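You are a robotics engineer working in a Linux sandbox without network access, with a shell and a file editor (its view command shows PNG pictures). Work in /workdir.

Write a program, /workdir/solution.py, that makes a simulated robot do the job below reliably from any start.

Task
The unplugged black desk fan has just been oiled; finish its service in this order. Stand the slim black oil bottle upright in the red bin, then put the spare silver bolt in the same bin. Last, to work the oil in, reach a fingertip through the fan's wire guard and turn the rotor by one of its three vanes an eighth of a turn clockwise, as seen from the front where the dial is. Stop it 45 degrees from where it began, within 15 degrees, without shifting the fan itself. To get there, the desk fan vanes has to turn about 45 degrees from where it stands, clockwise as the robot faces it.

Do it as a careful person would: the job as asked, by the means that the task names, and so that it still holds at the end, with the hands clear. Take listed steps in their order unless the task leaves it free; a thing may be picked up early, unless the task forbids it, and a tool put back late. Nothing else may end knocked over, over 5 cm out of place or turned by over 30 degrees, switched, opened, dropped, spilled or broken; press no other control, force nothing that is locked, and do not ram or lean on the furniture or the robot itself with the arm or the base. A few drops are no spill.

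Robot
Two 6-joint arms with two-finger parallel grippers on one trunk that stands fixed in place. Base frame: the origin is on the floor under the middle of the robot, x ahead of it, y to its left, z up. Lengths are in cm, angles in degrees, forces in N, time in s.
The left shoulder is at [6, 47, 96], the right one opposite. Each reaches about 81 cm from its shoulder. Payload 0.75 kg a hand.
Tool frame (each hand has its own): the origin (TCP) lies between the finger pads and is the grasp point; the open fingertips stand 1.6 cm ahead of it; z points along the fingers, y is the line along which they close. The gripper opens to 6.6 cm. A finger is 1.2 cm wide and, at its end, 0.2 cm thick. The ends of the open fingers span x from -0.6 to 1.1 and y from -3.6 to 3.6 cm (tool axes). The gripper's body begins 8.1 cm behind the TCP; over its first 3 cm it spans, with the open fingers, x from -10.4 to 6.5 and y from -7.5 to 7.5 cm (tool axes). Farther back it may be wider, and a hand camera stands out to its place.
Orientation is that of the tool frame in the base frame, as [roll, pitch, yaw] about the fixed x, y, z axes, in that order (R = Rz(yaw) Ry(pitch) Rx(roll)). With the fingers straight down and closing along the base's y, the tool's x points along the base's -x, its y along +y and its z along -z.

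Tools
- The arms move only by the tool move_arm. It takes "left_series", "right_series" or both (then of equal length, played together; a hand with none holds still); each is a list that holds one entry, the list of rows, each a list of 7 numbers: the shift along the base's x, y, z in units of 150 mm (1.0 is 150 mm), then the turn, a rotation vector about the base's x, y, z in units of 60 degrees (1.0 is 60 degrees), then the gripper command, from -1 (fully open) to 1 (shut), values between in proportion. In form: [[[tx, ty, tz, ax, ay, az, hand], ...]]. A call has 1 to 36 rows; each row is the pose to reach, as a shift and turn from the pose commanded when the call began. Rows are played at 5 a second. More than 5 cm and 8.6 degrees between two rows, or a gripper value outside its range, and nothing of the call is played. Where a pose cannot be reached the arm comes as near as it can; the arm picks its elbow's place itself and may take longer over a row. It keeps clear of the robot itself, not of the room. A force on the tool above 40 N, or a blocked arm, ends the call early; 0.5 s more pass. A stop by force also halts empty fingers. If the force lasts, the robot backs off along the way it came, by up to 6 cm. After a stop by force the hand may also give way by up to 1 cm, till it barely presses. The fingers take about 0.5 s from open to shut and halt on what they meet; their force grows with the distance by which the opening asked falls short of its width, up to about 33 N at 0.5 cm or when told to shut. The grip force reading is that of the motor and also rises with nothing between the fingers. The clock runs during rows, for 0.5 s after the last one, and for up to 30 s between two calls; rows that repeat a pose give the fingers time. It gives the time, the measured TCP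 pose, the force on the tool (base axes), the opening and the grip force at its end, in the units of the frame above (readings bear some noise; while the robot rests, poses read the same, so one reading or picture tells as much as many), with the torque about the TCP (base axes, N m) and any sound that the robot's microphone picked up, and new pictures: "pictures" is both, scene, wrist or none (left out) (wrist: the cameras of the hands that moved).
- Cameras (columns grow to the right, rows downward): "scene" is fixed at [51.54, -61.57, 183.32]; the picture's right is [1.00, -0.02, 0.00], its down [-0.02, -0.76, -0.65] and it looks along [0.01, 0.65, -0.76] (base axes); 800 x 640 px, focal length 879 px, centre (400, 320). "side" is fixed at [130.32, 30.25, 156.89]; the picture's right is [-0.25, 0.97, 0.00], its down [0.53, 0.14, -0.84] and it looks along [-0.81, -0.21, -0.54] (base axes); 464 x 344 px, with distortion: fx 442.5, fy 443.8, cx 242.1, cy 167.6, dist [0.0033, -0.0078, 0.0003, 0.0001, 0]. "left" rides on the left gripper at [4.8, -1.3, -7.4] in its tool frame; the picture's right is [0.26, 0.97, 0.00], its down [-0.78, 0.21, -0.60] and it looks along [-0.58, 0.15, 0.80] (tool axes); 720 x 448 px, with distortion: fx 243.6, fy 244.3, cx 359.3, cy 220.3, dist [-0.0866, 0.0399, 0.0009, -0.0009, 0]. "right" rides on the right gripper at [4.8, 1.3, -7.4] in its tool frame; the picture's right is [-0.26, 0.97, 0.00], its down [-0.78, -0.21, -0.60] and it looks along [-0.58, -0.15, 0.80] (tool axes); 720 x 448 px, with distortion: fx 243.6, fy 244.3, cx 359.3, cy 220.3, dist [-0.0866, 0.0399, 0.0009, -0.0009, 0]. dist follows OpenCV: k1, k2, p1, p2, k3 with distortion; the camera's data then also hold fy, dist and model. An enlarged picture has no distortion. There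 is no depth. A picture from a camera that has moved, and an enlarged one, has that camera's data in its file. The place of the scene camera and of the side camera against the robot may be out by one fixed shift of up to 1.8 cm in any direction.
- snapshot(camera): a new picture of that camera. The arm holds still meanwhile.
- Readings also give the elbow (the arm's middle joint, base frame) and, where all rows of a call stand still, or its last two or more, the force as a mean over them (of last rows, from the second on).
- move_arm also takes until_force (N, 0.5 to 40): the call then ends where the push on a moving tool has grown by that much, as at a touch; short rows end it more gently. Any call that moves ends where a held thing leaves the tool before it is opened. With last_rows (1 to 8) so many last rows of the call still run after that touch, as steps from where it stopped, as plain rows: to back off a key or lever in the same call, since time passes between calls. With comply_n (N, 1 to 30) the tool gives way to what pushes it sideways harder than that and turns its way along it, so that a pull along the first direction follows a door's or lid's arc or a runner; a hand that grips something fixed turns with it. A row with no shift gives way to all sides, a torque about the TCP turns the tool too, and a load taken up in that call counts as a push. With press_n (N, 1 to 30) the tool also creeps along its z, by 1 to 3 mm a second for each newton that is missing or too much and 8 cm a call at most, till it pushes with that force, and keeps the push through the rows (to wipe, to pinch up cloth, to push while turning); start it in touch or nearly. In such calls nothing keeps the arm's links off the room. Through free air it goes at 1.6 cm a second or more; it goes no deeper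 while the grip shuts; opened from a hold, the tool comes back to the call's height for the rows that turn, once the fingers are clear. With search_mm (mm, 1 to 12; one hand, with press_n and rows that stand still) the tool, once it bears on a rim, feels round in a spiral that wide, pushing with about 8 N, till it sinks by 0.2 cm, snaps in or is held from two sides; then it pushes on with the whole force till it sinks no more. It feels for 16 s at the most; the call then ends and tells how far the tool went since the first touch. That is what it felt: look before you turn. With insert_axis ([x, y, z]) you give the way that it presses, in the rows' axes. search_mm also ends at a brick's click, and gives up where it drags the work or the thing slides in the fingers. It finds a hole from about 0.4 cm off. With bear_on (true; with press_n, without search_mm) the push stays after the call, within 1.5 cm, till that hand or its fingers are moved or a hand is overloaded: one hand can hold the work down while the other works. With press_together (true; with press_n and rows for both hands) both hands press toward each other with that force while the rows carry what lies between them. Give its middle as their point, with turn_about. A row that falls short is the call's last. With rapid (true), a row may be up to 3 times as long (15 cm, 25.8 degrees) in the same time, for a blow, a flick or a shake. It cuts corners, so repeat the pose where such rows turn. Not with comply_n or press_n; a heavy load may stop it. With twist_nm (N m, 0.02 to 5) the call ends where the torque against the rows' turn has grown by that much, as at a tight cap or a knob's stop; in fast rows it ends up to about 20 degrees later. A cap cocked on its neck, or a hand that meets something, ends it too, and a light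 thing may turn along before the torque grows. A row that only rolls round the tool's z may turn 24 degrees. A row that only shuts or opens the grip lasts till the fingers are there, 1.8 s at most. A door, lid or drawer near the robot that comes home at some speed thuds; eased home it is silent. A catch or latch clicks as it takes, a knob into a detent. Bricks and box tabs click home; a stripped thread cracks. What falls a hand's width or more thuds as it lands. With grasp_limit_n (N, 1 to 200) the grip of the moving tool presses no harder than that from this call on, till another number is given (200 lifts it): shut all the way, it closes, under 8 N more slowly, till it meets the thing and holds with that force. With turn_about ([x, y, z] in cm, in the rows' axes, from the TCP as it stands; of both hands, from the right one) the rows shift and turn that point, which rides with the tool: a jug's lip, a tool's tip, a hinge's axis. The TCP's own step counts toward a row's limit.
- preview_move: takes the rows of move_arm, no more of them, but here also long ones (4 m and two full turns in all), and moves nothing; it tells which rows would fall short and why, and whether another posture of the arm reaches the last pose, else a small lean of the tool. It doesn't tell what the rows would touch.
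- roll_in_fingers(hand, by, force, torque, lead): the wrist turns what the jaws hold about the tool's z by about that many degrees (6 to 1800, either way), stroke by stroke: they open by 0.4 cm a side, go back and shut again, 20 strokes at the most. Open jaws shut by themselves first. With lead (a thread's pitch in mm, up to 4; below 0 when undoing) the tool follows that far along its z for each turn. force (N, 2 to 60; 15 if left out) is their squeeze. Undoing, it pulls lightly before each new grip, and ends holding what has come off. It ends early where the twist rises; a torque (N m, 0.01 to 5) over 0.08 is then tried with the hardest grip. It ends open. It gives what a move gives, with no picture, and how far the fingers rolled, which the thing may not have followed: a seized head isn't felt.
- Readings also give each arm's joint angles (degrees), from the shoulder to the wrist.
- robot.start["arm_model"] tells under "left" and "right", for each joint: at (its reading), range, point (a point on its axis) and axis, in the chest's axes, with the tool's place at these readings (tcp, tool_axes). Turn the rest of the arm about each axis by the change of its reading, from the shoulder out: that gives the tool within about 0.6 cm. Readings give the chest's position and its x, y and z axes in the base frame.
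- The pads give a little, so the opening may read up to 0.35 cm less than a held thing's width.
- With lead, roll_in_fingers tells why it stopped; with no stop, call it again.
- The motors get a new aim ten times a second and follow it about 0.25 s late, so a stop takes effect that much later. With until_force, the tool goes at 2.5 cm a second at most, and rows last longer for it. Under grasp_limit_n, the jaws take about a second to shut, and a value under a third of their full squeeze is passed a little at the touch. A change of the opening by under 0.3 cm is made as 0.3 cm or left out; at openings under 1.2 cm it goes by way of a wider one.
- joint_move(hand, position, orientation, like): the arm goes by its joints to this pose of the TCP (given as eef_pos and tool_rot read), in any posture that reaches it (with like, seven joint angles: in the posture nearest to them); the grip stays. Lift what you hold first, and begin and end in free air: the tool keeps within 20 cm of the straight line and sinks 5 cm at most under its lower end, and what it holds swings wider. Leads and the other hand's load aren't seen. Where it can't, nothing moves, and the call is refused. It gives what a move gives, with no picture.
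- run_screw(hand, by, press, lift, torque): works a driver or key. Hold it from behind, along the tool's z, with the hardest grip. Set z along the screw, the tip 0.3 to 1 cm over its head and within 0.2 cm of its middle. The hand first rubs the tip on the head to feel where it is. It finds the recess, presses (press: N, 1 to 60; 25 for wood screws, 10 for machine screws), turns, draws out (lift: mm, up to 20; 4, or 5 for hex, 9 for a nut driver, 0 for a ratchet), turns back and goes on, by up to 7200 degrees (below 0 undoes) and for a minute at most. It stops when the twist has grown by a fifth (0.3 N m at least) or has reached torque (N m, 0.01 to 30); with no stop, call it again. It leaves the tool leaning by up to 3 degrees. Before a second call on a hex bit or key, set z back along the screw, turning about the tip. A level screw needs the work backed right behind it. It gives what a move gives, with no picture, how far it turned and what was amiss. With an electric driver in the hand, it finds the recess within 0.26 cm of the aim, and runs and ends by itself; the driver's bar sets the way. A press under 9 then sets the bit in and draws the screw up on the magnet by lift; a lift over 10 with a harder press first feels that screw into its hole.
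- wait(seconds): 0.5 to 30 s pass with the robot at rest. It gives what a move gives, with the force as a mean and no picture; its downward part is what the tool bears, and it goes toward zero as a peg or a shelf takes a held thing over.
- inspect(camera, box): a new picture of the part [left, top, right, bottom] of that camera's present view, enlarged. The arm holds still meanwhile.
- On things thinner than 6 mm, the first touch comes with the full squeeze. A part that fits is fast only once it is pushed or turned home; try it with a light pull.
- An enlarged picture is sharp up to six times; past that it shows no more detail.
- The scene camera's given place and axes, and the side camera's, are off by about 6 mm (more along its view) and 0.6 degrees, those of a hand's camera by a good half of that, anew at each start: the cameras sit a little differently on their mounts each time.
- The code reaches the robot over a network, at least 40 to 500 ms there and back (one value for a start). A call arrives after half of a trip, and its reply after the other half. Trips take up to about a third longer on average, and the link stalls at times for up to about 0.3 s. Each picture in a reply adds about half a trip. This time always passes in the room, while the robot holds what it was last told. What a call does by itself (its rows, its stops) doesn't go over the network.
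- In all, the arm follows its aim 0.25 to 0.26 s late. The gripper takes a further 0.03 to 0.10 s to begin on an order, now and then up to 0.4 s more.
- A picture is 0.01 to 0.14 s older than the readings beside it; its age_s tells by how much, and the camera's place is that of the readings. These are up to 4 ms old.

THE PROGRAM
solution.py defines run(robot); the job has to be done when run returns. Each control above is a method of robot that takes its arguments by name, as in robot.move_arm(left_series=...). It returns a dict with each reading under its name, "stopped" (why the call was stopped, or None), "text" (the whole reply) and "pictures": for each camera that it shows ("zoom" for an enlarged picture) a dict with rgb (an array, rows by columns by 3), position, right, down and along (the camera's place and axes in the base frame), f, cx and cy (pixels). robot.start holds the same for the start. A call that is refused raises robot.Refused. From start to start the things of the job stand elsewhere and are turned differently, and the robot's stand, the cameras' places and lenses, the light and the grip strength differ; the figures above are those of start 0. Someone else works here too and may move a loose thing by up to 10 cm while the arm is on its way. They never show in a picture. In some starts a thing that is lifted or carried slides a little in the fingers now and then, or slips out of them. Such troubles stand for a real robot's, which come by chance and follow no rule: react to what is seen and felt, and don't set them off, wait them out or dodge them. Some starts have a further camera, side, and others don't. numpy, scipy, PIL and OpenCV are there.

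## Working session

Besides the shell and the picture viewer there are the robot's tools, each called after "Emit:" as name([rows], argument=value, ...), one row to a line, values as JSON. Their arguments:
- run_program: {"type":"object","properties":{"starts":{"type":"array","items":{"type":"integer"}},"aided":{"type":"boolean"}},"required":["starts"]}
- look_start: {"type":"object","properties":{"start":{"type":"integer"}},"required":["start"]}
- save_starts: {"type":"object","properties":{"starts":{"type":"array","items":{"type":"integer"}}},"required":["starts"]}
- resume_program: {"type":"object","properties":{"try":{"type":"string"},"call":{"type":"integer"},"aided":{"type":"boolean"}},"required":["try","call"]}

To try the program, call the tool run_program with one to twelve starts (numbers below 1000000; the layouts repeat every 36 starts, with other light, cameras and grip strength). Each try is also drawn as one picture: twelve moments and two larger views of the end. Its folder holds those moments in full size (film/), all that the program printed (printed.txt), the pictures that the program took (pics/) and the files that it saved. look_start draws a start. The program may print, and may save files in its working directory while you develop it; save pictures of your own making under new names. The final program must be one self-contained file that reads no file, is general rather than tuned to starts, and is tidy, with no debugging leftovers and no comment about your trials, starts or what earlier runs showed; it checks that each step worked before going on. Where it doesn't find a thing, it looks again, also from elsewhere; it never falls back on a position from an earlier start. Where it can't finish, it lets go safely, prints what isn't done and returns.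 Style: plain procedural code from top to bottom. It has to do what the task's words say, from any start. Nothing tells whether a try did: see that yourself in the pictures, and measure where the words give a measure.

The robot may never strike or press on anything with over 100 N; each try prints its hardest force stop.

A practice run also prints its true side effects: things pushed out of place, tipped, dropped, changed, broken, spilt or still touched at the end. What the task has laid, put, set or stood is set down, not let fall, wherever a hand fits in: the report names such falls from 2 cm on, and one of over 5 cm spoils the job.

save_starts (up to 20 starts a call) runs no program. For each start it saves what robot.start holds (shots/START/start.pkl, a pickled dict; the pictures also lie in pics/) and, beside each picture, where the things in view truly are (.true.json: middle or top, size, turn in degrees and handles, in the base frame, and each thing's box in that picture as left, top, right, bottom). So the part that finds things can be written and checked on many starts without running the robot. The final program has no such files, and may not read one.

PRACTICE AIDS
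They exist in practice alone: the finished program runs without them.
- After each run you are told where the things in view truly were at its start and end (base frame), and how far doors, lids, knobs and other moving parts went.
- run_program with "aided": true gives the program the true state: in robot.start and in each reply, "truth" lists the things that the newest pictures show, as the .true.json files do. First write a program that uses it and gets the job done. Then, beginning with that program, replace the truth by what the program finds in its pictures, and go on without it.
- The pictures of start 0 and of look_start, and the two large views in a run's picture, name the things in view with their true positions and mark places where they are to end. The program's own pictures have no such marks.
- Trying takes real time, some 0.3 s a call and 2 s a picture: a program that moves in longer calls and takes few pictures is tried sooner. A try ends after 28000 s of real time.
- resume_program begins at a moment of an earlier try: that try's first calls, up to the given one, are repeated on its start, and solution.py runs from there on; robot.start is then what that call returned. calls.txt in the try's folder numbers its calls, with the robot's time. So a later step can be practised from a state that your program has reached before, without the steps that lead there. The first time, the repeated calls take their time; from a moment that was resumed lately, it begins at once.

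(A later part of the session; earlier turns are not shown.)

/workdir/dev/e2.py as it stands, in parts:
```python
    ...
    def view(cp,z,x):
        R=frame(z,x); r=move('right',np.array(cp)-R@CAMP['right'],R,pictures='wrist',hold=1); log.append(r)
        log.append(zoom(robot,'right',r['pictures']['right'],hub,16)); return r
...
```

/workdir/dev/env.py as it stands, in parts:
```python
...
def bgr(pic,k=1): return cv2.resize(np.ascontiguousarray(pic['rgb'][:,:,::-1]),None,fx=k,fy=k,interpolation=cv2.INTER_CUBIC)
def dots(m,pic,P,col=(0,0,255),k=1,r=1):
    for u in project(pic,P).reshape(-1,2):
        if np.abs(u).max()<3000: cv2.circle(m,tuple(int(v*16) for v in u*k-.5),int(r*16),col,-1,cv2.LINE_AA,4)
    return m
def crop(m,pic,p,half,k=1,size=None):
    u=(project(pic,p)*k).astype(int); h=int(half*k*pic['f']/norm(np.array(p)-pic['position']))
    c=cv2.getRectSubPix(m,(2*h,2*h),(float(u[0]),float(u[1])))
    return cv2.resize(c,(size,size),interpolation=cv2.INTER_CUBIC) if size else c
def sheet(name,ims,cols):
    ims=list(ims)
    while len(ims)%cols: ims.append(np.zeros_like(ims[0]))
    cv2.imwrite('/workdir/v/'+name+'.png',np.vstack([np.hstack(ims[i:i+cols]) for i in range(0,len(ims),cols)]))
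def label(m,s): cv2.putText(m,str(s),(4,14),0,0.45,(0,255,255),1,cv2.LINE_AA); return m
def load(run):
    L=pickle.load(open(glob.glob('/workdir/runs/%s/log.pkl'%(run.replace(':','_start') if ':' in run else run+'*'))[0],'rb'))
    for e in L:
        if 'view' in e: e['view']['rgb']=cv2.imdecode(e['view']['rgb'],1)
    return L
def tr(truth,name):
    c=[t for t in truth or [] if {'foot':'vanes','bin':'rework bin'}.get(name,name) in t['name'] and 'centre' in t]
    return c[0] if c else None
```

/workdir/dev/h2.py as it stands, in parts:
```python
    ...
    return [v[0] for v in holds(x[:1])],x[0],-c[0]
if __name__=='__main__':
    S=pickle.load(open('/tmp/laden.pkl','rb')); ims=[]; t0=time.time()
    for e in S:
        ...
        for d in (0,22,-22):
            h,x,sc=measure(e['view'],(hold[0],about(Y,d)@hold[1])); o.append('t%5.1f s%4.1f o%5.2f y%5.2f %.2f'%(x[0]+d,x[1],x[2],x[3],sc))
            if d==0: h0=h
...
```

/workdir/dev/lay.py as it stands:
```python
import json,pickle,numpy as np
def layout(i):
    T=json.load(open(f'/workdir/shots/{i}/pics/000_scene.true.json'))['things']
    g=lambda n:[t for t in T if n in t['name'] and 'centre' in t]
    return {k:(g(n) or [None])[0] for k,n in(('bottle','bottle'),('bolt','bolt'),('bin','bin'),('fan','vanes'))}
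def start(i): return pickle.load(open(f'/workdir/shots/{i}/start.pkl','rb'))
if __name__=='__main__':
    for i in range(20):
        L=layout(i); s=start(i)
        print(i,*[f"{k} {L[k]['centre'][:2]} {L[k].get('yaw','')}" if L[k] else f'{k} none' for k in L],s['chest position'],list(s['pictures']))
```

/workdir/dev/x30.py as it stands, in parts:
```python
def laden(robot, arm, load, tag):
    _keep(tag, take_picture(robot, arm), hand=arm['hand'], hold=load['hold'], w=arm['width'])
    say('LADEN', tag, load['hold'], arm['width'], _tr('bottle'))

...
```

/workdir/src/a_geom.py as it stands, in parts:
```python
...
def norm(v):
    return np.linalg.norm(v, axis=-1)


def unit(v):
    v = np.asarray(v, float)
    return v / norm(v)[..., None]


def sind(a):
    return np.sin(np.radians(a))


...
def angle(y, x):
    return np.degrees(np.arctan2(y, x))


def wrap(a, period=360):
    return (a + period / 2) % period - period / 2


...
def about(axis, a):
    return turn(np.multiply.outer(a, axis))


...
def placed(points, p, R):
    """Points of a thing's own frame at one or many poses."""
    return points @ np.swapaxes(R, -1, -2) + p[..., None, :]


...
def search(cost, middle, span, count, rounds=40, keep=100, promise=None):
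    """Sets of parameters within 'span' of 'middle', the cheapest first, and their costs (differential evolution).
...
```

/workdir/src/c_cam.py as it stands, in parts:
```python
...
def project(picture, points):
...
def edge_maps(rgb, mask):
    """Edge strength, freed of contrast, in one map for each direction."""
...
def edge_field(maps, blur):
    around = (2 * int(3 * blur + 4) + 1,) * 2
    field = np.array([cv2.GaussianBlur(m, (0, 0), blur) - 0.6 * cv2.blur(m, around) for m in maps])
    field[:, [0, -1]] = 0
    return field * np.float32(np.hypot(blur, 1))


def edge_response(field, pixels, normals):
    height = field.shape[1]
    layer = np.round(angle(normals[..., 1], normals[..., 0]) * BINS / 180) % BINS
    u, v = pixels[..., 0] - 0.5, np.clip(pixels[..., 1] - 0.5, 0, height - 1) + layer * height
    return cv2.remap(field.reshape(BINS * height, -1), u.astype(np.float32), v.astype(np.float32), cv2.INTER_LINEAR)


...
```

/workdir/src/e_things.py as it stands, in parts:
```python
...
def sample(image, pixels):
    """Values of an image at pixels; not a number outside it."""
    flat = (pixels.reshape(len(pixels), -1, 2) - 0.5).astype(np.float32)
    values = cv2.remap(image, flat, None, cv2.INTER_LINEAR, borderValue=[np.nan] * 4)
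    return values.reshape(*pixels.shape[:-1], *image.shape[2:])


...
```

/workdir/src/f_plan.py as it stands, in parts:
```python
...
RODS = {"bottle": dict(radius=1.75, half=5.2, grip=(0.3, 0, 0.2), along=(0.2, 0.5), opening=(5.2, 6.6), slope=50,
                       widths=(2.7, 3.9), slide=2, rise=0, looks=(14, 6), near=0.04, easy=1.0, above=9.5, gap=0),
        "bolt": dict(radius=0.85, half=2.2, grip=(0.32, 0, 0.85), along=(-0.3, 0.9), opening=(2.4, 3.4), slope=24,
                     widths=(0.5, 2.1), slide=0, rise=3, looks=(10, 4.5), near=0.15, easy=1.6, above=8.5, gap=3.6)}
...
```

```bash
cd /workdir && cat > dev/h3.py <<'EOF'
from env import *
PROFILE=np.array([(-6.5, 1.75), (2.5, 1.75), (3.5, 1.55), (4.8, 0.93), (6.5, 0.93)])
def flanks(eye, middle, axis):
    h = np.linspace(-6.5, 6.5, 40)
    r = np.interp(h, *PROFILE.T)
    to_eye = eye - middle
    height = (to_eye * axis).sum(-1, keepdims=True)
    toward = to_eye - height * axis
    near_side = np.clip((r + np.gradient(r, h) * (height - h)) / norm(toward)[:, None], -1, 1)
    frame = np.stack([unit(toward), unit(np.cross(axis, toward)), axis], -1)
    return np.array([placed(np.stack([r * near_side, side * r * np.sqrt(1 - near_side ** 2), h + 0 * height], -1), middle, frame) for side in (-1, 1)])
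GRIP=np.array(RODS['bottle']['grip'])
def holds(hold,x):
    R=about(Y,x[:,0])
    axis = R @ hold[1] + np.outer(sind(x[:, 4]), Y)
    return GRIP + R@(hold[0]-GRIP) - x[:, 1:2] * axis + x[:, 2:3] * np.cross(Y, axis) + x[:, 3:4] * Y, axis
def measure(view, hold, blurs=(3,1.5),count=3000,span=(35,3,.8,.3,3),pen=(0,0,0,0,0),mid=(0,2,0,0,0)):
    maps=edge_maps(view['rgb'],view['free'])
    field=sum(edge_field(maps,b) for b in blurs)/len(blurs)
    def cost(x):
        pixels=project(view,flanks(view['position'],*holds(hold,x)))
        normals=unit(np.gradient(pixels,axis=2)+1e-9)[...,::-1]*[-1,1]
        a,b=(edge_response(field,p,n) for p,n in zip(pixels,normals))
        return -(a+b+np.minimum(a,b)).mean(1)+(x/span)**2@pen
    x,c=search(cost,mid,span,count,50)
    return [v[0] for v in holds(hold,x[:1])],x[0],-c[0]
if __name__=='__main__':
    S=[e for e in pickle.load(open('/tmp/laden.pkl','rb')) if e['tag']!='down']; ims=[]; t0=time.time()
    for e in S:
        hold=e['hold']; o=[]
        for d,sl in ((0,0),(15,1.5),(-15,1.5)):
            hh=[v[0] for v in holds(hold,np.array([[d,-sl,0,0,0]]))]
            h,x,sc=measure(e['view'],hh,pen=np.array([.05,0,.05,.01,.01])); o.append('t%5.1f s%4.1f o%5.2f y%5.2f %.2f'%(x[0]+d,x[1]-sl,x[2],x[3],sc))
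            if d==0: h0=h
        p,R=e['arms'][e['hand']]['pose']; T=tr(e['truth'],'bottle')
        tl=np.degrees(np.arccos(unit(R@h0[1])[2])); tg=np.degrees(np.arccos(unit(R@hold[1])[2]))
        print(e['s'],e['tag'][:4],'w%.2f'%e['w'],'s%.1f'%((GRIP-hold[0])@hold[1]),'|',' | '.join(o),'| tilt %.0f geo %.0f true %s dz %.1f'%(tl,tg,T and T.get('tilt'),(p+R@h0[0])[2]-T['centre'][2]))
        m=bgr(e['view']); dots(m,e['view'],flanks(e['view']['position'],h0[0][None],h0[1][None]).reshape(-1,3),r=2)
        if e['tag'] in('lifted','over'): ims.append(label(cv2.resize(m[:400,160:560],(230,230)),'%d %s'%(e['s'],e['tag'])))
    sheet('h2',ims,7); print((time.time()-t0)/len(S)/3)
EOF
cd dev && python3 h3.py
```

```text
35 lift w2.42 s3.3 | t-33.7 s 4.8 o-0.34 y-0.30 1.40 | t  0.1 s-0.6 o-0.14 y-0.04 1.22 | t-32.6 s 3.5 o-0.44 y-0.23 1.35 | tilt 33 geo 1 true 1 dz -3.7
35 tilt w2.42 s3.3 | t-22.3 s 0.6 o 0.19 y-0.26 1.20 | t-20.0 s 0.5 o 0.27 y-0.20 1.09 | t-26.0 s 1.5 o-0.02 y-0.22 1.22 | tilt 39 geo 17 true 17 dz 0.8
35 tilt w2.42 s3.3 | t-33.2 s 5.0 o-0.18 y-0.30 1.53 | t-20.0 s-0.3 o 0.05 y-0.14 1.47 | t-29.1 s 3.3 o 0.20 y-0.28 1.58 | tilt 21 geo 12 true 12 dz -5.0
35 lift w2.98 s0.5 | t -9.6 s 4.5 o 0.80 y-0.21 2.27 | t-10.6 s 1.0 o 0.80 y-0.25 2.20 | t-10.5 s 1.0 o 0.80 y-0.25 2.22 | tilt 9 geo 1 true 1 dz -4.4
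35 over w2.92 s0.5 | t-14.3 s 4.3 o 0.80 y-0.30 2.65 | t-14.3 s 3.3 o 0.80 y-0.30 2.56 | t-14.4 s 3.4 o 0.80 y-0.30 2.59 | tilt 14 geo 0 true 4 dz -3.7
71 lift w3.10 s3.0 | t -4.7 s-0.5 o 0.80 y-0.03 1.97 | t -5.1 s-0.5 o 0.77 y-0.05 1.95 | t -4.8 s-0.5 o 0.80 y-0.06 1.96 | tilt 4 geo 0 true 0 dz 0.6
71 tilt w3.10 s3.0 | t -6.3 s-0.6 o 0.79 y-0.01 2.02 | t -5.8 s-0.7 o 0.80 y-0.04 2.00 | t -6.2 s-0.6 o 0.80 y-0.04 2.01 | tilt 23 geo 17 true 17 dz 1.1
71 tilt w3.10 s3.0 | t  4.1 s 0.0 o-0.25 y 0.10 2.05 | t  4.4 s 0.0 o-0.22 y 0.09 2.06 | t -8.5 s 0.5 o 0.53 y-0.12 2.02 | tilt 16 geo 12 true 12 dz -0.1
71 lift w3.17 s0.4 | t-14.9 s 5.0 o 0.80 y-0.25 2.23 | t  0.0 s 0.2 o-0.30 y 0.04 2.20 | t -0.5 s 0.2 o-0.31 y 0.04 2.18 | tilt 15 geo 0 true 0 dz -4.6
71 over w3.17 s0.4 | t-15.5 s 5.0 o 0.80 y-0.25 2.40 | t-15.6 s 3.5 o 0.80 y-0.28 2.09 | t-15.5 s 3.5 o 0.80 y-0.27 2.12 | tilt 16 geo 0 true 1 dz -4.5
32 lift w3.08 s3.6 | t -0.9 s 0.1 o-0.08 y-0.05 2.83 | t -0.8 s 0.1 o-0.07 y-0.05 2.82 | t -0.9 s 0.1 o-0.08 y-0.05 2.83 | tilt 1 geo 0 true 1 dz 0.0
32 tilt w3.08 s3.6 | t  1.0 s 0.5 o-0.06 y-0.04 2.38 | t  1.2 s 0.5 o-0.04 y-0.05 2.37 | t  1.0 s 0.5 o-0.05 y-0.05 2.37 | tilt 16 geo 17 true 17 dz -0.3
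32 tilt w3.08 s3.6 | t  0.2 s 0.0 o-0.02 y-0.05 3.09 | t  0.1 s 0.0 o-0.02 y-0.06 3.08 | t  0.2 s 0.0 o-0.02 y-0.06 3.08 | tilt 12 geo 12 true 12 dz 0.0
32 lift w3.30 s0.1 | t  0.7 s 0.3 o-0.06 y-0.08 2.65 | t  0.7 s 0.3 o-0.06 y-0.06 2.64 | t  0.7 s 0.3 o-0.06 y-0.06 2.64 | tilt 1 geo 1 true 0 dz -0.3
32 over w3.30 s0.1 | t -0.7 s 0.4 o-0.25 y-0.03 2.70 | t -0.7 s 0.4 o-0.25 y-0.01 2.69 | t -0.7 s 0.4 o-0.26 y-0.01 2.69 | tilt 1 geo 0 true 1 dz -0.5
34 lift w3.19 s3.0 | t  0.3 s-0.1 o 0.00 y-0.06 2.16 | t  0.1 s-0.1 o-0.01 y-0.06 2.15 | t  0.2 s-0.1 o-0.01 y-0.07 2.15 | tilt 1 geo 0 true 2 dz 0.1
34 tilt w3.19 s3.0 | t  2.1 s-0.3 o 0.12 y-0.05 1.69 | t  3.5 s 0.1 o 0.23 y-0.10 1.79 | t  2.3 s-0.2 o 0.18 y-0.09 1.73 | tilt 15 geo 17 true 19 dz 0.4
34 tilt w3.19 s3.0 | t  0.1 s 0.5 o-0.04 y-0.06 2.11 | t  0.0 s 0.5 o-0.04 y-0.05 2.10 | t -0.1 s 0.5 o-0.05 y-0.05 2.09 | tilt 12 geo 12 true 9 dz -0.5
34 lift w3.04 s-0.3 | t  0.9 s 0.2 o-0.25 y-0.04 2.14 | t  0.9 s 0.2 o-0.25 y-0.03 2.13 | t  0.9 s 0.2 o-0.25 y-0.03 2.13 | tilt 1 geo 0 true 0 dz -0.2
34 over w3.04 s-0.3 | t  0.5 s 0.3 o-0.32 y-0.04 2.34 | t  0.5 s 0.3 o-0.32 y-0.03 2.33 | t  0.5 s 0.3 o-0.32 y-0.03 2.33 | tilt 0 geo 1 true 1 dz -0.3
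13 lift w3.32 s3.5 | t -1.7 s 0.6 o 0.60 y-0.02 2.93 | t -1.7 s 0.6 o 0.61 y-0.03 2.92 | t -1.7 s 0.6 o 0.60 y-0.03 2.93 | tilt 1 geo 0 true 0 dz -0.5
13 tilt w3.32 s3.5 | t  2.7 s 0.4 o 0.80 y 0.01 2.42 | t  2.7 s 0.4 o 0.80 y-0.02 2.41 | t  2.7 s 0.4 o 0.80 y-0.02 2.41 | tilt 15 geo 17 true 17 dz -0.5
13 tilt w3.32 s3.5 | t -0.6 s-0.1 o 0.79 y-0.04 3.09 | t -0.6 s-0.1 o 0.79 y-0.05 3.08 | t -0.7 s-0.1 o 0.78 y-0.05 3.08 | tilt 11 geo 12 true 12 dz 0.0
13 lift w3.26 s0.5 | t -1.7 s 0.4 o-0.24 y 0.05 2.17 | t -1.1 s 0.1 o-0.18 y 0.07 2.17 | t -1.0 s 0.1 o-0.18 y 0.07 2.17 | tilt 1 geo 1 true 1 dz -0.4
13 over w3.26 s0.5 | t-23.9 s 4.7 o 0.58 y-0.03 2.08 | t  0.9 s 0.1 o 0.05 y 0.05 2.17 | t  1.1 s 0.1 o 0.03 y 0.05 2.16 | tilt 24 geo 0 true 0 dz -3.9
14 lift w3.29 s3.0 | t-35.0 s 0.9 o-0.80 y-0.05 1.93 | t  0.8 s 0.2 o 0.10 y 0.03 1.97 | t-35.6 s 0.9 o-0.80 y 0.03 1.98 | tilt 35 geo 1 true 1 dz -0.6
14 tilt w3.29 s3.0 | t-33.0 s 0.3 o-0.58 y-0.08 1.82 | t  3.3 s 0.2 o 0.22 y 0.05 1.97 | t-33.0 s 0.3 o-0.58 y-0.02 1.85 | tilt 51 geo 17 true 18 dz 0.4
14 tilt w3.29 s3.0 | t  3.0 s-0.1 o 0.23 y 0.02 2.22 | t  3.3 s-0.1 o 0.24 y 0.04 2.21 | t-43.9 s 3.2 o 0.04 y-0.06 1.98 | tilt 16 geo 13 true 13 dz 0.1
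14 lift w3.27 s0.6 | t  3.8 s-0.4 o 0.10 y 0.08 2.24 | t  1.0 s-0.0 o 0.01 y 0.08 2.42 | t -2.3 s 0.6 o-0.34 y 0.11 2.03 | tilt 5 geo 1 true 1 dz 0.4
14 over w3.27 s0.6 | t  1.7 s-0.0 o 0.08 y 0.09 2.06 | t  1.8 s-0.0 o 0.08 y 0.11 2.06 | t  1.8 s-0.0 o 0.08 y 0.11 2.05 | tilt 1 geo 1 true 1 dz -0.0
26 lift w3.29 s2.9 | t -3.5 s 0.6 o-0.09 y 0.01 3.10 | t -3.5 s 0.6 o-0.09 y-0.02 3.09 | t -3.5 s 0.6 o-0.09 y-0.02 3.09 | tilt 3 geo 1 true 2 dz -0.5
26 tilt w3.29 s2.9 | t -1.6 s 0.4 o 0.07 y 0.01 2.75 | t -1.5 s 0.4 o 0.08 y-0.04 2.74 | t -1.6 s 0.4 o 0.07 y-0.04 2.74 | tilt 18 geo 17 true 17 dz -0.2
26 tilt w3.29 s2.9 | t -3.5 s 0.5 o-0.12 y 0.01 3.30 | t -3.6 s 0.5 o-0.13 y-0.02 3.29 | t -3.6 s 0.5 o-0.13 y-0.02 3.29 | tilt 9 geo 12 true 13 dz -0.5
26 lift w3.32 s-0.3 | t -0.1 s 0.4 o 0.15 y-0.08 3.11 | t -0.1 s 0.4 o 0.15 y-0.08 3.10 | t -0.2 s 0.4 o 0.14 y-0.08 3.10 | tilt 0 geo 0 true 0 dz -0.4
26 over w3.32 s-0.3 | t  0.4 s 0.4 o 0.15 y-0.09 2.77 | t  0.4 s 0.4 o 0.15 y-0.09 2.76 | t  0.3 s 0.4 o 0.14 y-0.09 2.76 | tilt 1 geo 0 true 1 dz -0.4
8 lift w1.65 s3.5 | t -3.5 s 3.0 o-0.35 y 0.19 1.41 | t  4.4 s 3.0 o 0.42 y 0.12 1.34 | t -3.8 s 3.0 o-0.39 y 0.12 1.41 | tilt 4 geo 1 true 3 dz -0.2
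8 tilt w1.65 s3.5 | t-35.0 s 4.2 o-0.52 y 0.25 1.24 | t 17.1 s 2.8 o 0.50 y 0.07 1.22 | t 15.4 s 2.8 o 0.39 y 0.09 1.17 | tilt 51 geo 16 true 3 dz 1.0
8 tilt w1.65 s3.5 | t  9.7 s 3.0 o 0.17 y 0.13 1.37 | t  9.6 s 3.0 o 0.17 y 0.08 1.37 | t  9.4 s 3.0 o 0.16 y 0.08 1.35 | tilt 22 geo 12 true 20 dz -0.2
0.3789746970461126
```

```bash
cd /workdir && cat > dev/h4.py <<'EOF'
from h3 import *
H=np.linspace(-6.5,6.5,40)
def measure(view, hold, lam=3, blurs=(3,1.5),count=3000,span=(35,3,1,.3,3),pen=(.1,.05,.1,.02,.02),mid=(0,2,0,0,0),dbg=False):
    maps=edge_maps(view['rgb'],view['free'])
    field=sum(edge_field(maps,b) for b in blurs)/len(blurs)
    grey=cv2.GaussianBlur(view['rgb'].max(2).astype(np.float32),(0,0),1)
    dark=(np.clip(3.5-8*grey/np.percentile(grey,85),-1,1)*view['free']).astype(np.float32)
    def parts(x):
        pixels=project(view,flanks(view['position'],*holds(hold,x)))
        steps=np.gradient(pixels,axis=2)
        normals=unit(steps+1e-9)[...,::-1]*[-1,1]
        a,b=(edge_response(field,p,n) for p,n in zip(pixels,normals))
        across=pixels[1]-pixels[0]
        inside=np.nan_to_num(sample(dark,pixels[0][:,:,None]+across[:,:,None]*np.c_[np.linspace(.07,.93,7)]))
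        inside=np.where(((H>-4.2)&(H<1.5))[:,None],np.maximum(inside,0.7*np.abs(inside)),inside).mean(2)
        area=norm(across)*norm(steps.mean(0))/30000
        return (a+b+np.minimum(a,b)).mean(1),(inside*area).sum(1)
    def cost(x):
        e,r=parts(x)
        return -e-lam*r+(x/span)**2@np.array(pen)
    x,c=search(cost,mid,span,count,50)
    if dbg: return [v[0] for v in holds(hold,x[:1])],x[0],-c[0],dark,[v[0] for v in parts(x[:1])]
    return [v[0] for v in holds(hold,x[:1])],x[0],-c[0]
if __name__=='__main__':
    S=[e for e in pickle.load(open('/tmp/laden.pkl','rb')) if e['tag']!='down']; ims=[]; t0=time.time()
    for e in S:
        hold=e['hold']; o=[]
        for lam in (1,2,4):
            h,x,sc,dark,pp=measure(e['view'],hold,lam,dbg=True); o.append('t%5.1f s%4.1f o%5.2f %.2f %.2f'%(x[0],x[1],x[2],*pp))
            if lam==2: h0=h
        p,R=e['arms'][e['hand']]['pose']; T=tr(e['truth'],'bottle')
        tl=np.degrees(np.arccos(unit(R@h0[1])[2])); tg=np.degrees(np.arccos(unit(R@hold[1])[2]))
        print(e['s'],e['tag'][:4],'w%.2f'%e['w'],'|',' | '.join(o),'| tilt %.0f geo %.0f true %s dz %.1f'%(tl,tg,T and T.get('tilt'),(p+R@h0[0])[2]-T['centre'][2]))
        m=bgr(e['view']); m[...,0]=np.where(dark>0,90*dark+m[...,0],m[...,0]); dots(m,e['view'],flanks(e['view']['position'],h0[0][None],h0[1][None]).reshape(-1,3),r=2)
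        if e['tag'] in('lifted','over'): ims.append(label(cv2.resize(m[:400,160:560],(230,230)),'%d %s'%(e['s'],e['tag'])))
    sheet('h2',ims,7); print((time.time()-t0)/len(S)/3)
EOF
cd dev && python3 h4.py
```

```text
35 lift w2.42 | t  0.1 s-0.6 o-0.16 1.25 0.80 | t 13.8 s-0.8 o-1.00 1.18 0.94 | t 14.0 s-1.0 o-1.00 1.13 0.96 | tilt 15 geo 1 true 1 dz 1.1
35 tilt w2.42 | t 13.6 s-0.7 o-1.00 1.14 0.94 | t 14.5 s-0.7 o-1.00 1.14 0.94 | t 27.4 s-1.0 o-0.98 0.98 1.04 | tilt 3 geo 17 true 17 dz 1.1
35 tilt w2.42 | t -4.7 s-0.6 o-0.67 1.40 0.83 | t 14.4 s-0.8 o-1.00 1.32 0.95 | t 14.2 s-0.8 o-1.00 1.32 0.95 | tilt 27 geo 12 true 12 dz 1.0
35 lift w2.98 | t -7.7 s 0.8 o 1.00 2.38 0.74 | t -7.6 s 0.8 o 1.00 2.38 0.75 | t -1.9 s 0.4 o-0.96 1.89 0.95 | tilt 7 geo 1 true 1 dz -0.8
35 over w2.92 | t-12.6 s 2.6 o 1.00 2.83 0.68 | t-12.6 s 2.3 o 1.00 2.79 0.69 | t-12.5 s 2.2 o 1.00 2.78 0.69 | tilt 13 geo 0 true 4 dz -1.6
71 lift w3.10 | t  3.1 s-0.3 o-0.31 1.89 0.89 | t  2.2 s-0.6 o-0.38 1.90 0.91 | t  2.0 s-0.6 o-0.42 1.89 0.91 | tilt 3 geo 0 true 0 dz 0.5
71 tilt w3.10 | t  5.3 s 0.0 o-0.22 2.12 0.87 | t  5.4 s 0.0 o-0.21 2.11 0.88 | t  5.0 s 0.0 o-0.24 2.11 0.88 | tilt 12 geo 17 true 17 dz -0.1
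71 tilt w3.10 | t  4.6 s-0.3 o-0.24 2.07 0.89 | t  4.2 s-0.3 o-0.26 2.07 0.90 | t  4.0 s-0.3 o-0.29 2.06 0.90 | tilt 16 geo 12 true 12 dz 0.3
71 lift w3.17 | t  0.1 s 0.2 o-0.31 2.21 0.95 | t  0.1 s 0.2 o-0.31 2.21 0.96 | t -1.4 s 0.3 o-0.42 2.14 0.99 | tilt 1 geo 0 true 0 dz -0.2
71 over w3.17 | t-13.2 s 4.7 o 1.00 2.59 0.61 | t -0.7 s 0.3 o-0.34 2.01 0.95 | t -0.6 s 0.3 o-0.34 2.01 0.95 | tilt 1 geo 0 true 1 dz -0.3
32 lift w3.08 | t -0.8 s 0.1 o-0.07 2.83 0.77 | t -0.8 s 0.1 o-0.07 2.83 0.77 | t -1.3 s 0.1 o-0.12 2.80 0.78 | tilt 0 geo 0 true 1 dz 0.0
32 tilt w3.08 | t  1.0 s 0.5 o-0.07 2.38 0.77 | t  1.0 s 0.5 o-0.07 2.38 0.77 | t -0.2 s-0.9 o-0.16 2.17 0.83 | tilt 16 geo 17 true 17 dz -0.3
32 tilt w3.08 | t  0.1 s 0.0 o-0.03 3.09 0.78 | t -0.0 s 0.0 o-0.05 3.08 0.78 | t -0.2 s 0.0 o-0.07 3.08 0.78 | tilt 12 geo 12 true 12 dz 0.0
32 lift w3.30 | t  0.8 s 0.3 o-0.06 2.65 0.98 | t  0.7 s 0.3 o-0.07 2.65 0.98 | t  0.8 s 0.3 o-0.08 2.65 0.98 | tilt 1 geo 1 true 0 dz -0.3
32 over w3.30 | t -0.7 s 0.4 o-0.26 2.70 1.00 | t -0.7 s 0.4 o-0.28 2.70 1.00 | t -0.6 s 0.4 o-0.29 2.69 1.00 | tilt 1 geo 0 true 1 dz -0.5
34 lift w3.19 | t -0.6 s 0.3 o-0.06 2.15 0.70 | t -0.2 s 0.3 o-0.04 2.15 0.70 | t 34.7 s 0.8 o-0.99 0.77 1.23 | tilt 0 geo 0 true 2 dz -0.2
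34 tilt w3.19 | t  3.6 s 0.1 o 0.21 1.80 0.69 | t  3.8 s 0.1 o 0.22 1.80 0.69 | t 35.0 s 0.9 o-1.00 0.70 1.21 | tilt 13 geo 17 true 19 dz -0.0
34 tilt w3.19 | t  0.2 s 0.5 o-0.05 2.10 0.68 | t  0.8 s 0.3 o 0.04 2.09 0.69 | t 35.0 s 0.9 o-1.00 0.76 1.18 | tilt 13 geo 12 true 9 dz -0.3
34 lift w3.04 | t  0.7 s 0.2 o-0.26 2.13 0.75 | t  0.6 s 0.3 o-0.32 2.10 0.78 | t 35.0 s 2.7 o-1.00 0.77 1.36 | tilt 1 geo 0 true 0 dz -0.3
34 over w3.04 | t  0.5 s 0.3 o-0.32 2.35 0.74 | t  0.8 s 0.3 o-0.32 2.34 0.75 | t 34.9 s 2.8 o-1.00 0.67 1.37 | tilt 0 geo 1 true 1 dz -0.3
13 lift w3.32 | t -1.9 s 0.6 o 0.57 2.96 0.73 | t -2.0 s 0.5 o 0.57 2.95 0.74 | t -2.2 s 0.5 o 0.51 2.93 0.74 | tilt 2 geo 0 true 0 dz -0.5
13 tilt w3.32 | t  3.9 s 0.4 o 0.91 2.51 0.73 | t  3.9 s 0.4 o 0.91 2.51 0.73 | t  3.9 s 0.4 o 0.91 2.51 0.73 | tilt 13 geo 17 true 17 dz -0.4
13 tilt w3.32 | t -0.5 s 0.6 o 0.80 3.13 0.71 | t -0.8 s 0.6 o 0.77 3.11 0.72 | t -0.9 s 0.3 o 0.76 3.07 0.73 | tilt 11 geo 12 true 12 dz -0.6
13 lift w3.26 | t -1.5 s 0.4 o-0.23 2.18 0.81 | t -1.3 s 0.4 o-0.22 2.18 0.81 | t -1.3 s 0.4 o-0.22 2.18 0.81 | tilt 1 geo 1 true 1 dz -0.4
13 over w3.26 | t  0.7 s 0.1 o 0.01 2.18 0.76 | t  0.1 s 0.4 o-0.05 2.09 0.81 | t  0.1 s 0.4 o-0.06 2.08 0.81 | tilt 0 geo 0 true 0 dz -0.3
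14 lift w3.29 | t  0.8 s 0.2 o 0.10 1.98 0.76 | t  0.9 s 0.2 o 0.10 1.98 0.76 | t 34.9 s 0.8 o-1.00 0.97 1.11 | tilt 2 geo 1 true 1 dz -0.2
14 tilt w3.29 | t  3.2 s 0.2 o 0.22 1.98 0.71 | t  3.4 s 0.2 o 0.22 1.98 0.72 | t 32.2 s 0.6 o-0.85 1.16 1.02 | tilt 14 geo 17 true 18 dz -0.1
14 tilt w3.29 | t  3.2 s-0.1 o 0.24 2.22 0.76 | t  3.0 s-0.1 o 0.22 2.22 0.76 | t  0.4 s 0.2 o 0.06 2.17 0.76 | tilt 16 geo 13 true 13 dz 0.1
14 lift w3.27 | t  1.0 s-0.0 o 0.01 2.43 0.78 | t  1.1 s-0.1 o 0.01 2.42 0.78 | t 35.0 s 1.9 o-1.00 0.73 1.23 | tilt 2 geo 1 true 1 dz 0.1
14 over w3.27 | t  1.5 s-0.0 o 0.07 2.06 0.80 | t -0.0 s 0.3 o-0.09 1.97 0.85 | t 34.7 s 1.0 o-1.00 0.70 1.27 | tilt 1 geo 1 true 1 dz -0.4
26 lift w3.29 | t -3.5 s 0.5 o-0.10 3.10 0.74 | t -3.5 s 0.6 o-0.09 3.10 0.74 | t -3.5 s 0.2 o-0.08 3.07 0.75 | tilt 3 geo 1 true 2 dz -0.5
26 tilt w3.29 | t -1.6 s 0.4 o 0.06 2.75 0.75 | t -1.7 s 0.4 o 0.05 2.75 0.75 | t -2.5 s 0.4 o-0.03 2.73 0.76 | tilt 18 geo 17 true 17 dz -0.2
26 tilt w3.29 | t -3.6 s 0.5 o-0.13 3.30 0.74 | t -3.0 s 0.4 o-0.08 3.28 0.75 | t -3.1 s 0.4 o-0.07 3.27 0.76 | tilt 9 geo 12 true 13 dz -0.5
26 lift w3.32 | t -0.1 s 0.4 o 0.14 3.12 0.89 | t -0.1 s 0.4 o 0.14 3.11 0.90 | t  0.0 s 0.4 o 0.14 3.11 0.90 | tilt 0 geo 0 true 0 dz -0.4
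26 over w3.32 | t  0.4 s 0.4 o 0.14 2.77 0.90 | t  0.5 s 0.4 o 0.12 2.77 0.90 | t  0.6 s 0.4 o 0.12 2.77 0.90 | tilt 1 geo 0 true 1 dz -0.4
8 lift w1.65 | t -3.7 s 3.0 o-0.37 1.43 0.51 | t -3.4 s 3.0 o-0.36 1.43 0.51 | t -3.6 s 3.0 o-0.36 1.36 0.51 | tilt 4 geo 1 true 3 dz -0.2
8 tilt w1.65 | t 14.6 s 2.8 o 0.30 1.22 0.52 | t 15.8 s 2.8 o 0.37 1.22 0.53 | t 35.0 s-0.1 o-0.99 0.35 0.84 | tilt 1 geo 16 true 3 dz -0.1
8 tilt w1.65 | t  8.4 s 3.0 o 0.08 1.37 0.53 | t  7.5 s 3.0 o-0.02 1.37 0.53 | t  5.5 s 3.0 o-0.20 1.35 0.53 | tilt 19 geo 12 true 20 dz -0.2
0.5557135280809905
```

View /workdir/v/h2.png

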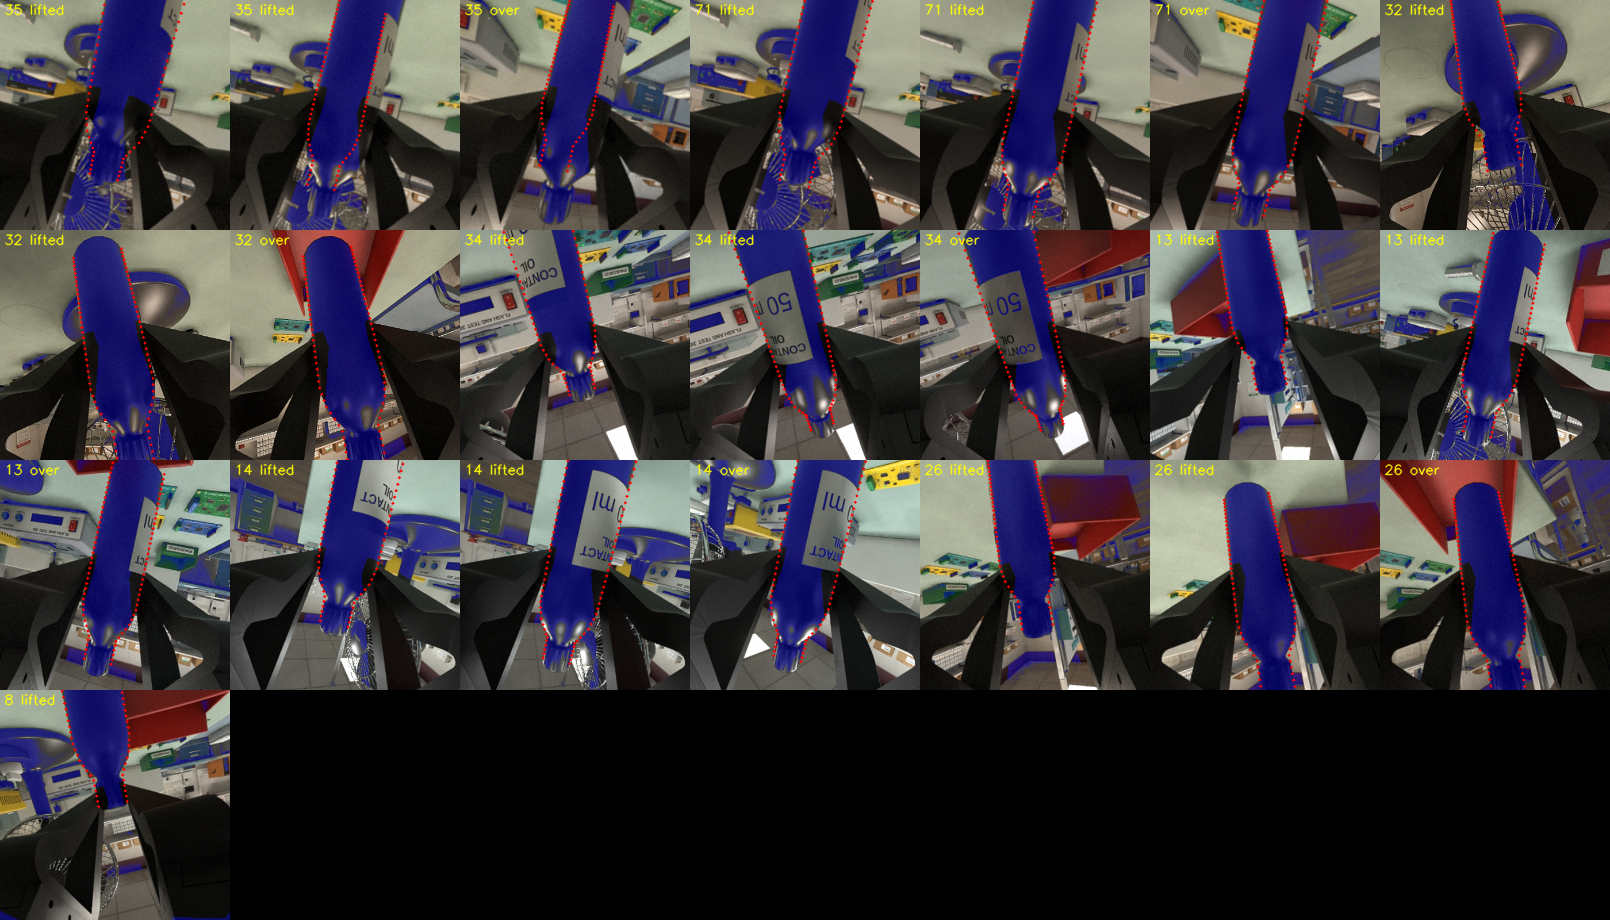

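```bash
cd /workdir && cat > dev/h5.py <<'EOF'
from env import *
BOTTLE_PROFILE = np.array([(-6.5, 1.75), (2.5, 1.75), (3.5, 1.55), (4.8, 0.93), (6.5, 0.93)])

def flank_pixels(view, middle, axis):
    """The two flanks of the held bottle in its hand's picture, for many holds."""
    h = np.linspace(-6.5, 6.5, 40)
    r = np.interp(h, *BOTTLE_PROFILE.T)
    height = ((view["position"] - middle) * axis).sum(-1, keepdims=True)
    toward = view["position"] - middle - height * axis
    front = np.clip((r + np.gradient(r, h) * (height - h)) / norm(toward)[:, None], -1, 1)
    frame = np.stack([unit(toward), unit(np.cross(axis, toward)), axis], -1)
    flanks = [np.stack([r * front, side * r * np.sqrt(1 - front ** 2), h + 0 * height], -1) for side in (-1, 1)]
    return project(view, placed(np.array(flanks), middle, frame))


def see_hold(view, hold, middle, span, pattern=0, lam=2.5, pen=0.1, dbg=None):
    maps = edge_maps(view["rgb"], view["free"])
    field = edge_field(maps, 3) + edge_field(maps, 1.5)
    grey = cv2.GaussianBlur(view["rgb"].max(2).astype(np.float32), (0, 0), 2)
    dark = np.clip(3.5 - 8 * grey / np.float32(np.percentile(grey, 85)), -1, 1) * view["free"]
    grip = np.array(RODS["bottle"]["grip"])

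    def holds(x):
        R = about(Y, x[:, 0])
        axis = R @ hold[1] + np.outer(sind(x[:, 4]), Y)
        return grip + R @ (hold[0] - grip) - x[:, 1:2] * axis + x[:, 2:3] * np.cross(Y, axis) + x[:, 3:4] * Y, axis

    def darkness(pixels):
        across = (pixels[1] - pixels[0])[:, :, None] * np.c_[np.linspace(0.05, 0.95, 10)]
        return np.nan_to_num(sample(dark, pixels[0][:, :, None] + across))

    def parts(x):
        pixels = flank_pixels(view, *holds(x))
        normals = unit(np.gradient(pixels, axis=2) + 1e-9)[..., ::-1] * [-1, 1]
        a, b = (edge_response(field, *flank) for flank in zip(pixels, normals))
        return (a + b + np.minimum(a, b)).mean(1)/2, (pattern * darkness(pixels)).mean((1, 2))

    def cost(x):
        e,r=parts(x)
        return pen * ((x / span) ** 2).sum(1) - e - lam * r

    x = search(cost, middle, span, 3000, 50)[0][:1]
    if dbg is not None: dbg[:]=[x[0],[v[0] for v in parts(x)],[v[0] for v in parts(0*x)]]
    return [v[0] for v in holds(x)], darkness(flank_pixels(view, *holds(x)))

def ax(h): return angle(h[1][2],h[1][0])
if __name__=='__main__':
    S=[e for e in pickle.load(open('/tmp/laden.pkl','rb')) if e['tag']!='down']; ims=[]; t0=time.time()
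    for s in (35,71,32,34,13,14,26):
        E=[e for e in S if e['s']==s]; ref=[e for e in E if e['tag']=='lifted'][-1]; D=[]
        h,pat=see_hold(ref['view'],ref['hold'],(0,0,-.3,0,0),(3,.5,1.1,.2,2),dbg=D)
        print(s,'ref w',ref['w'],ref['hand'],D[0],np.array(D[1]))
        for e in E:
            if e is ref: continue
            o=[]
            for lam in (0,2,4):
                g,_=see_hold(e['view'],h,(0,2,0,0,0),(35,3,.5,.2,2),pat,lam,dbg=D); o.append('t%5.1f s%4.1f o%5.2f %.2f %.2f'%(*D[0][:3],*D[1]))
                if lam==2: g0=g
            p,R=e['arms'][e['hand']]['pose']; T=tr(e['truth'],'bottle'); G=np.array(RODS['bottle']['grip'])
            print('  ',e['tag'][:4],e['hand'][0],'w%.2f'%e['w'],'geo t%5.1f s%4.1f'%(-wrap(ax(e['hold'])-ax(h)),(G-e['hold'][0])@e['hold'][1]-(G-h[0])@h[1]),'|',' | '.join(o),'| 0: %.2f %.2f'%tuple(D[2]),'dz %.1f'%((p+R@g0[0])[2]-T['centre'][2]))
EOF
cd dev && python3 h5.py
```

```text
35 ref w 2.98 left [ 0.3   0.21 -0.76  0.06 -0.66] [1.9 0. ]
   lift l w2.42 geo t -2.0 s 2.6 | t  8.1 s-0.6 o-0.40 1.52 0.47 | t  8.0 s-0.6 o-0.40 1.51 0.47 | t  8.0 s-0.6 o-0.40 1.51 0.47 | 0: 0.34 0.44 dz 3.4
   tilt l w2.42 geo t -2.0 s 2.6 | t  7.2 s 2.0 o-0.50 1.35 0.38 | t-23.5 s 1.8 o-0.02 1.04 0.51 | t-30.9 s 3.5 o-0.11 1.11 0.54 | 0: 0.39 0.35 dz 1.2
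   tilt l w2.42 geo t -2.0 s 2.6 | t  7.5 s 1.4 o-0.50 1.62 0.38 | t  7.6 s 1.4 o-0.50 1.61 0.38 | t -8.7 s 0.7 o 0.03 1.16 0.46 | 0: 0.37 0.44 dz 1.3
   over l w2.92 geo t -0.3 s-0.2 | t-24.5 s 0.6 o 0.12 1.68 0.49 | t  1.4 s-0.1 o-0.09 1.52 0.62 | t  1.5 s-0.1 o-0.09 1.52 0.62 | 0: 1.29 0.62 dz 0.3
71 ref w 3.17 left [ 0.02  0.19 -0.3   0.03  0.01] [2.21 0.  ]
   lift l w3.10 geo t  2.6 s 2.4 | t  5.9 s-0.6 o 0.07 2.02 0.51 | t  6.7 s-0.5 o 0.09 1.96 0.54 | t  6.6 s-0.5 o 0.08 1.96 0.54 | 0: 0.85 0.53 dz 2.8
   tilt l w3.10 geo t  2.6 s 2.4 | t  7.6 s 2.4 o 0.13 2.12 0.51 | t  7.0 s 2.4 o 0.12 2.09 0.52 | t-11.3 s 2.3 o 0.36 1.83 0.56 | 0: 0.85 0.39 dz -0.1
   tilt l w3.10 geo t  2.6 s 2.4 | t  6.7 s 2.4 o 0.11 2.08 0.50 | t  6.9 s 2.1 o 0.11 2.07 0.51 | t  6.6 s 2.0 o 0.11 2.02 0.53 | 0: 0.86 0.48 dz 0.3
   over l w3.17 geo t -0.0 s-0.2 | t  0.1 s 0.1 o-0.02 2.03 0.70 | t  0.6 s 0.0 o 0.04 2.00 0.72 | t -2.1 s 0.1 o-0.09 1.95 0.74 | 0: 1.93 0.73 dz -0.2
32 ref w 3.3 right [ 0.71  0.26 -0.06 -0.08  0.56] [2.65 0.  ]
   lift r w3.08 geo t  0.4 s 3.2 | t -0.4 s 3.3 o-0.06 2.83 0.72 | t -0.5 s 3.3 o-0.06 2.83 0.73 | t -0.4 s 3.3 o-0.05 2.82 0.73 | 0: 1.50 0.65 dz 0.0
   tilt r w3.08 geo t  0.4 s 3.2 | t  1.4 s 3.7 o-0.06 2.38 0.69 | t  0.6 s 2.0 o-0.11 2.22 0.73 | t  1.6 s 1.3 o-0.06 2.04 0.80 | 0: 1.29 0.71 dz 1.3
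   tilt r w3.08 geo t  0.4 s 3.2 | t  0.8 s 2.9 o 0.02 3.07 0.70 | t -0.4 s 3.2 o-0.06 3.07 0.72 | t -0.4 s 3.2 o-0.05 3.06 0.73 | 0: 1.83 0.65 dz 0.0
   over r w3.30 geo t -0.7 s-0.3 | t -1.4 s 0.1 o-0.19 2.71 0.84 | t -1.4 s 0.1 o-0.18 2.70 0.84 | t -1.5 s 0.1 o-0.18 2.70 0.84 | 0: 2.52 0.85 dz -0.5
34 ref w 3.04 right [ 0.7   0.17 -0.25 -0.03  0.43] [2.14 0.  ]
   lift r w3.19 geo t -1.9 s 3.1 | t -2.6 s 3.0 o 0.26 2.15 0.33 | t -2.6 s 3.0 o 0.26 2.15 0.34 | t -2.5 s 3.0 o 0.27 2.15 0.34 | 0: 0.84 -0.07 dz 0.1
   tilt r w3.19 geo t -1.9 s 3.1 | t -0.6 s 3.2 o 0.34 1.73 0.27 | t -2.9 s 3.4 o 0.28 1.67 0.30 | t -2.9 s 3.4 o 0.28 1.68 0.30 | 0: 0.65 -0.05 dz -0.2
   tilt r w3.19 geo t -1.9 s 3.1 | t -2.4 s 3.6 o 0.25 2.10 0.33 | t -2.8 s 3.6 o 0.20 2.09 0.34 | t -2.4 s 3.4 o 0.29 2.06 0.35 | 0: 0.64 -0.03 dz -0.5
   over r w3.04 geo t -0.7 s-0.2 | t -0.2 s 0.1 o-0.06 2.35 0.63 | t -0.3 s 0.1 o-0.04 2.33 0.65 | t -0.3 s 0.0 o-0.03 2.31 0.65 | 0: 2.24 0.65 dz -0.3
13 ref w 3.26 left [-0.88  0.09 -0.18  0.07  0.05] [2.18 0.  ]
   lift r w3.32 geo t -4.1 s 3.0 | t -9.8 s 3.4 o 0.36 2.85 0.44 | t -9.6 s 3.1 o 0.39 2.82 0.47 | t -9.3 s 3.2 o 0.45 2.83 0.47 | 0: -0.10 0.19 dz -0.1
   tilt r w3.32 geo t -4.1 s 3.0 | t -5.8 s 3.3 o 0.50 2.09 0.46 | t -5.9 s 3.0 o 0.50 2.06 0.46 | t-10.5 s 3.0 o 0.50 1.93 0.50 | 0: 0.42 0.17 dz -0.0
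   tilt r w3.32 geo t -4.1 s 3.0 | t-10.5 s 2.4 o 0.29 2.81 0.43 | t -8.6 s 3.1 o 0.49 2.85 0.48 | t-12.1 s 2.7 o 0.24 2.77 0.49 | 0: -0.03 0.18 dz -0.1
   over l w3.26 geo t  0.9 s-0.1 | t  1.6 s-0.0 o 0.19 2.18 0.83 | t  1.5 s-0.0 o 0.18 2.17 0.83 | t  1.5 s-0.0 o 0.17 2.17 0.83 | 0: 1.83 0.84 dz 0.0
14 ref w 3.27 left [ 0.8  -0.04  0.    0.06  0.54] [2.42 0.  ]
   lift l w3.29 geo t -1.0 s 2.5 | t -0.3 s 2.7 o 0.19 1.98 0.45 | t -0.6 s 2.7 o 0.18 1.97 0.45 | t  0.3 s 2.3 o 0.23 1.91 0.47 | 0: 0.97 0.12 dz -0.2
   tilt l w3.29 geo t -1.0 s 2.5 | t  1.8 s 2.6 o 0.29 1.98 0.45 | t  1.5 s 2.6 o 0.27 1.97 0.45 | t  1.6 s 2.6 o 0.27 1.97 0.45 | 0: 0.93 0.07 dz -0.1
   tilt l w3.29 geo t -1.0 s 2.5 | t -0.4 s 2.6 o 0.15 2.20 0.45 | t -0.4 s 2.6 o 0.15 2.20 0.45 | t -0.5 s 2.6 o 0.16 2.19 0.45 | 0: 1.14 0.22 dz -0.2
   over l w3.27 geo t -0.8 s 0.0 | t  0.8 s 0.0 o 0.07 2.07 0.67 | t  0.4 s 0.0 o 0.05 2.06 0.67 | t  0.1 s 0.0 o 0.03 2.05 0.67 | 0: 2.01 0.67 dz -0.1
26 ref w 3.32 right [ 0.08  0.34  0.15 -0.07  0.01] [3.11 0.  ]
   lift r w3.29 geo t  8.0 s 2.9 | t  4.6 s 2.8 o-0.19 3.06 0.76 | t  4.5 s 3.2 o-0.17 3.06 0.82 | t  4.7 s 3.2 o-0.12 3.06 0.83 | 0: 0.89 0.47 dz -0.2
   tilt r w3.29 geo t  8.0 s 2.9 | t  6.3 s 3.3 o-0.06 2.75 0.81 | t  5.5 s 3.3 o-0.06 2.73 0.83 | t  5.5 s 3.3 o-0.05 2.73 0.83 | 0: 1.04 0.40 dz -0.2
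   tilt r w3.29 geo t  8.0 s 2.9 | t  4.4 s 3.4 o-0.24 3.30 0.80 | t  4.2 s 3.3 o-0.18 3.27 0.82 | t  4.2 s 3.3 o-0.18 3.27 0.82 | 0: 0.96 0.39 dz -0.5
   over r w3.32 geo t -0.1 s-0.3 | t  0.4 s 0.0 o 0.00 2.78 0.91 | t  0.1 s 0.0 o-0.01 2.77 0.91 | t  0.3 s 0.0 o-0.01 2.77 0.91 | 0: 2.73 0.91 dz -0.4
```

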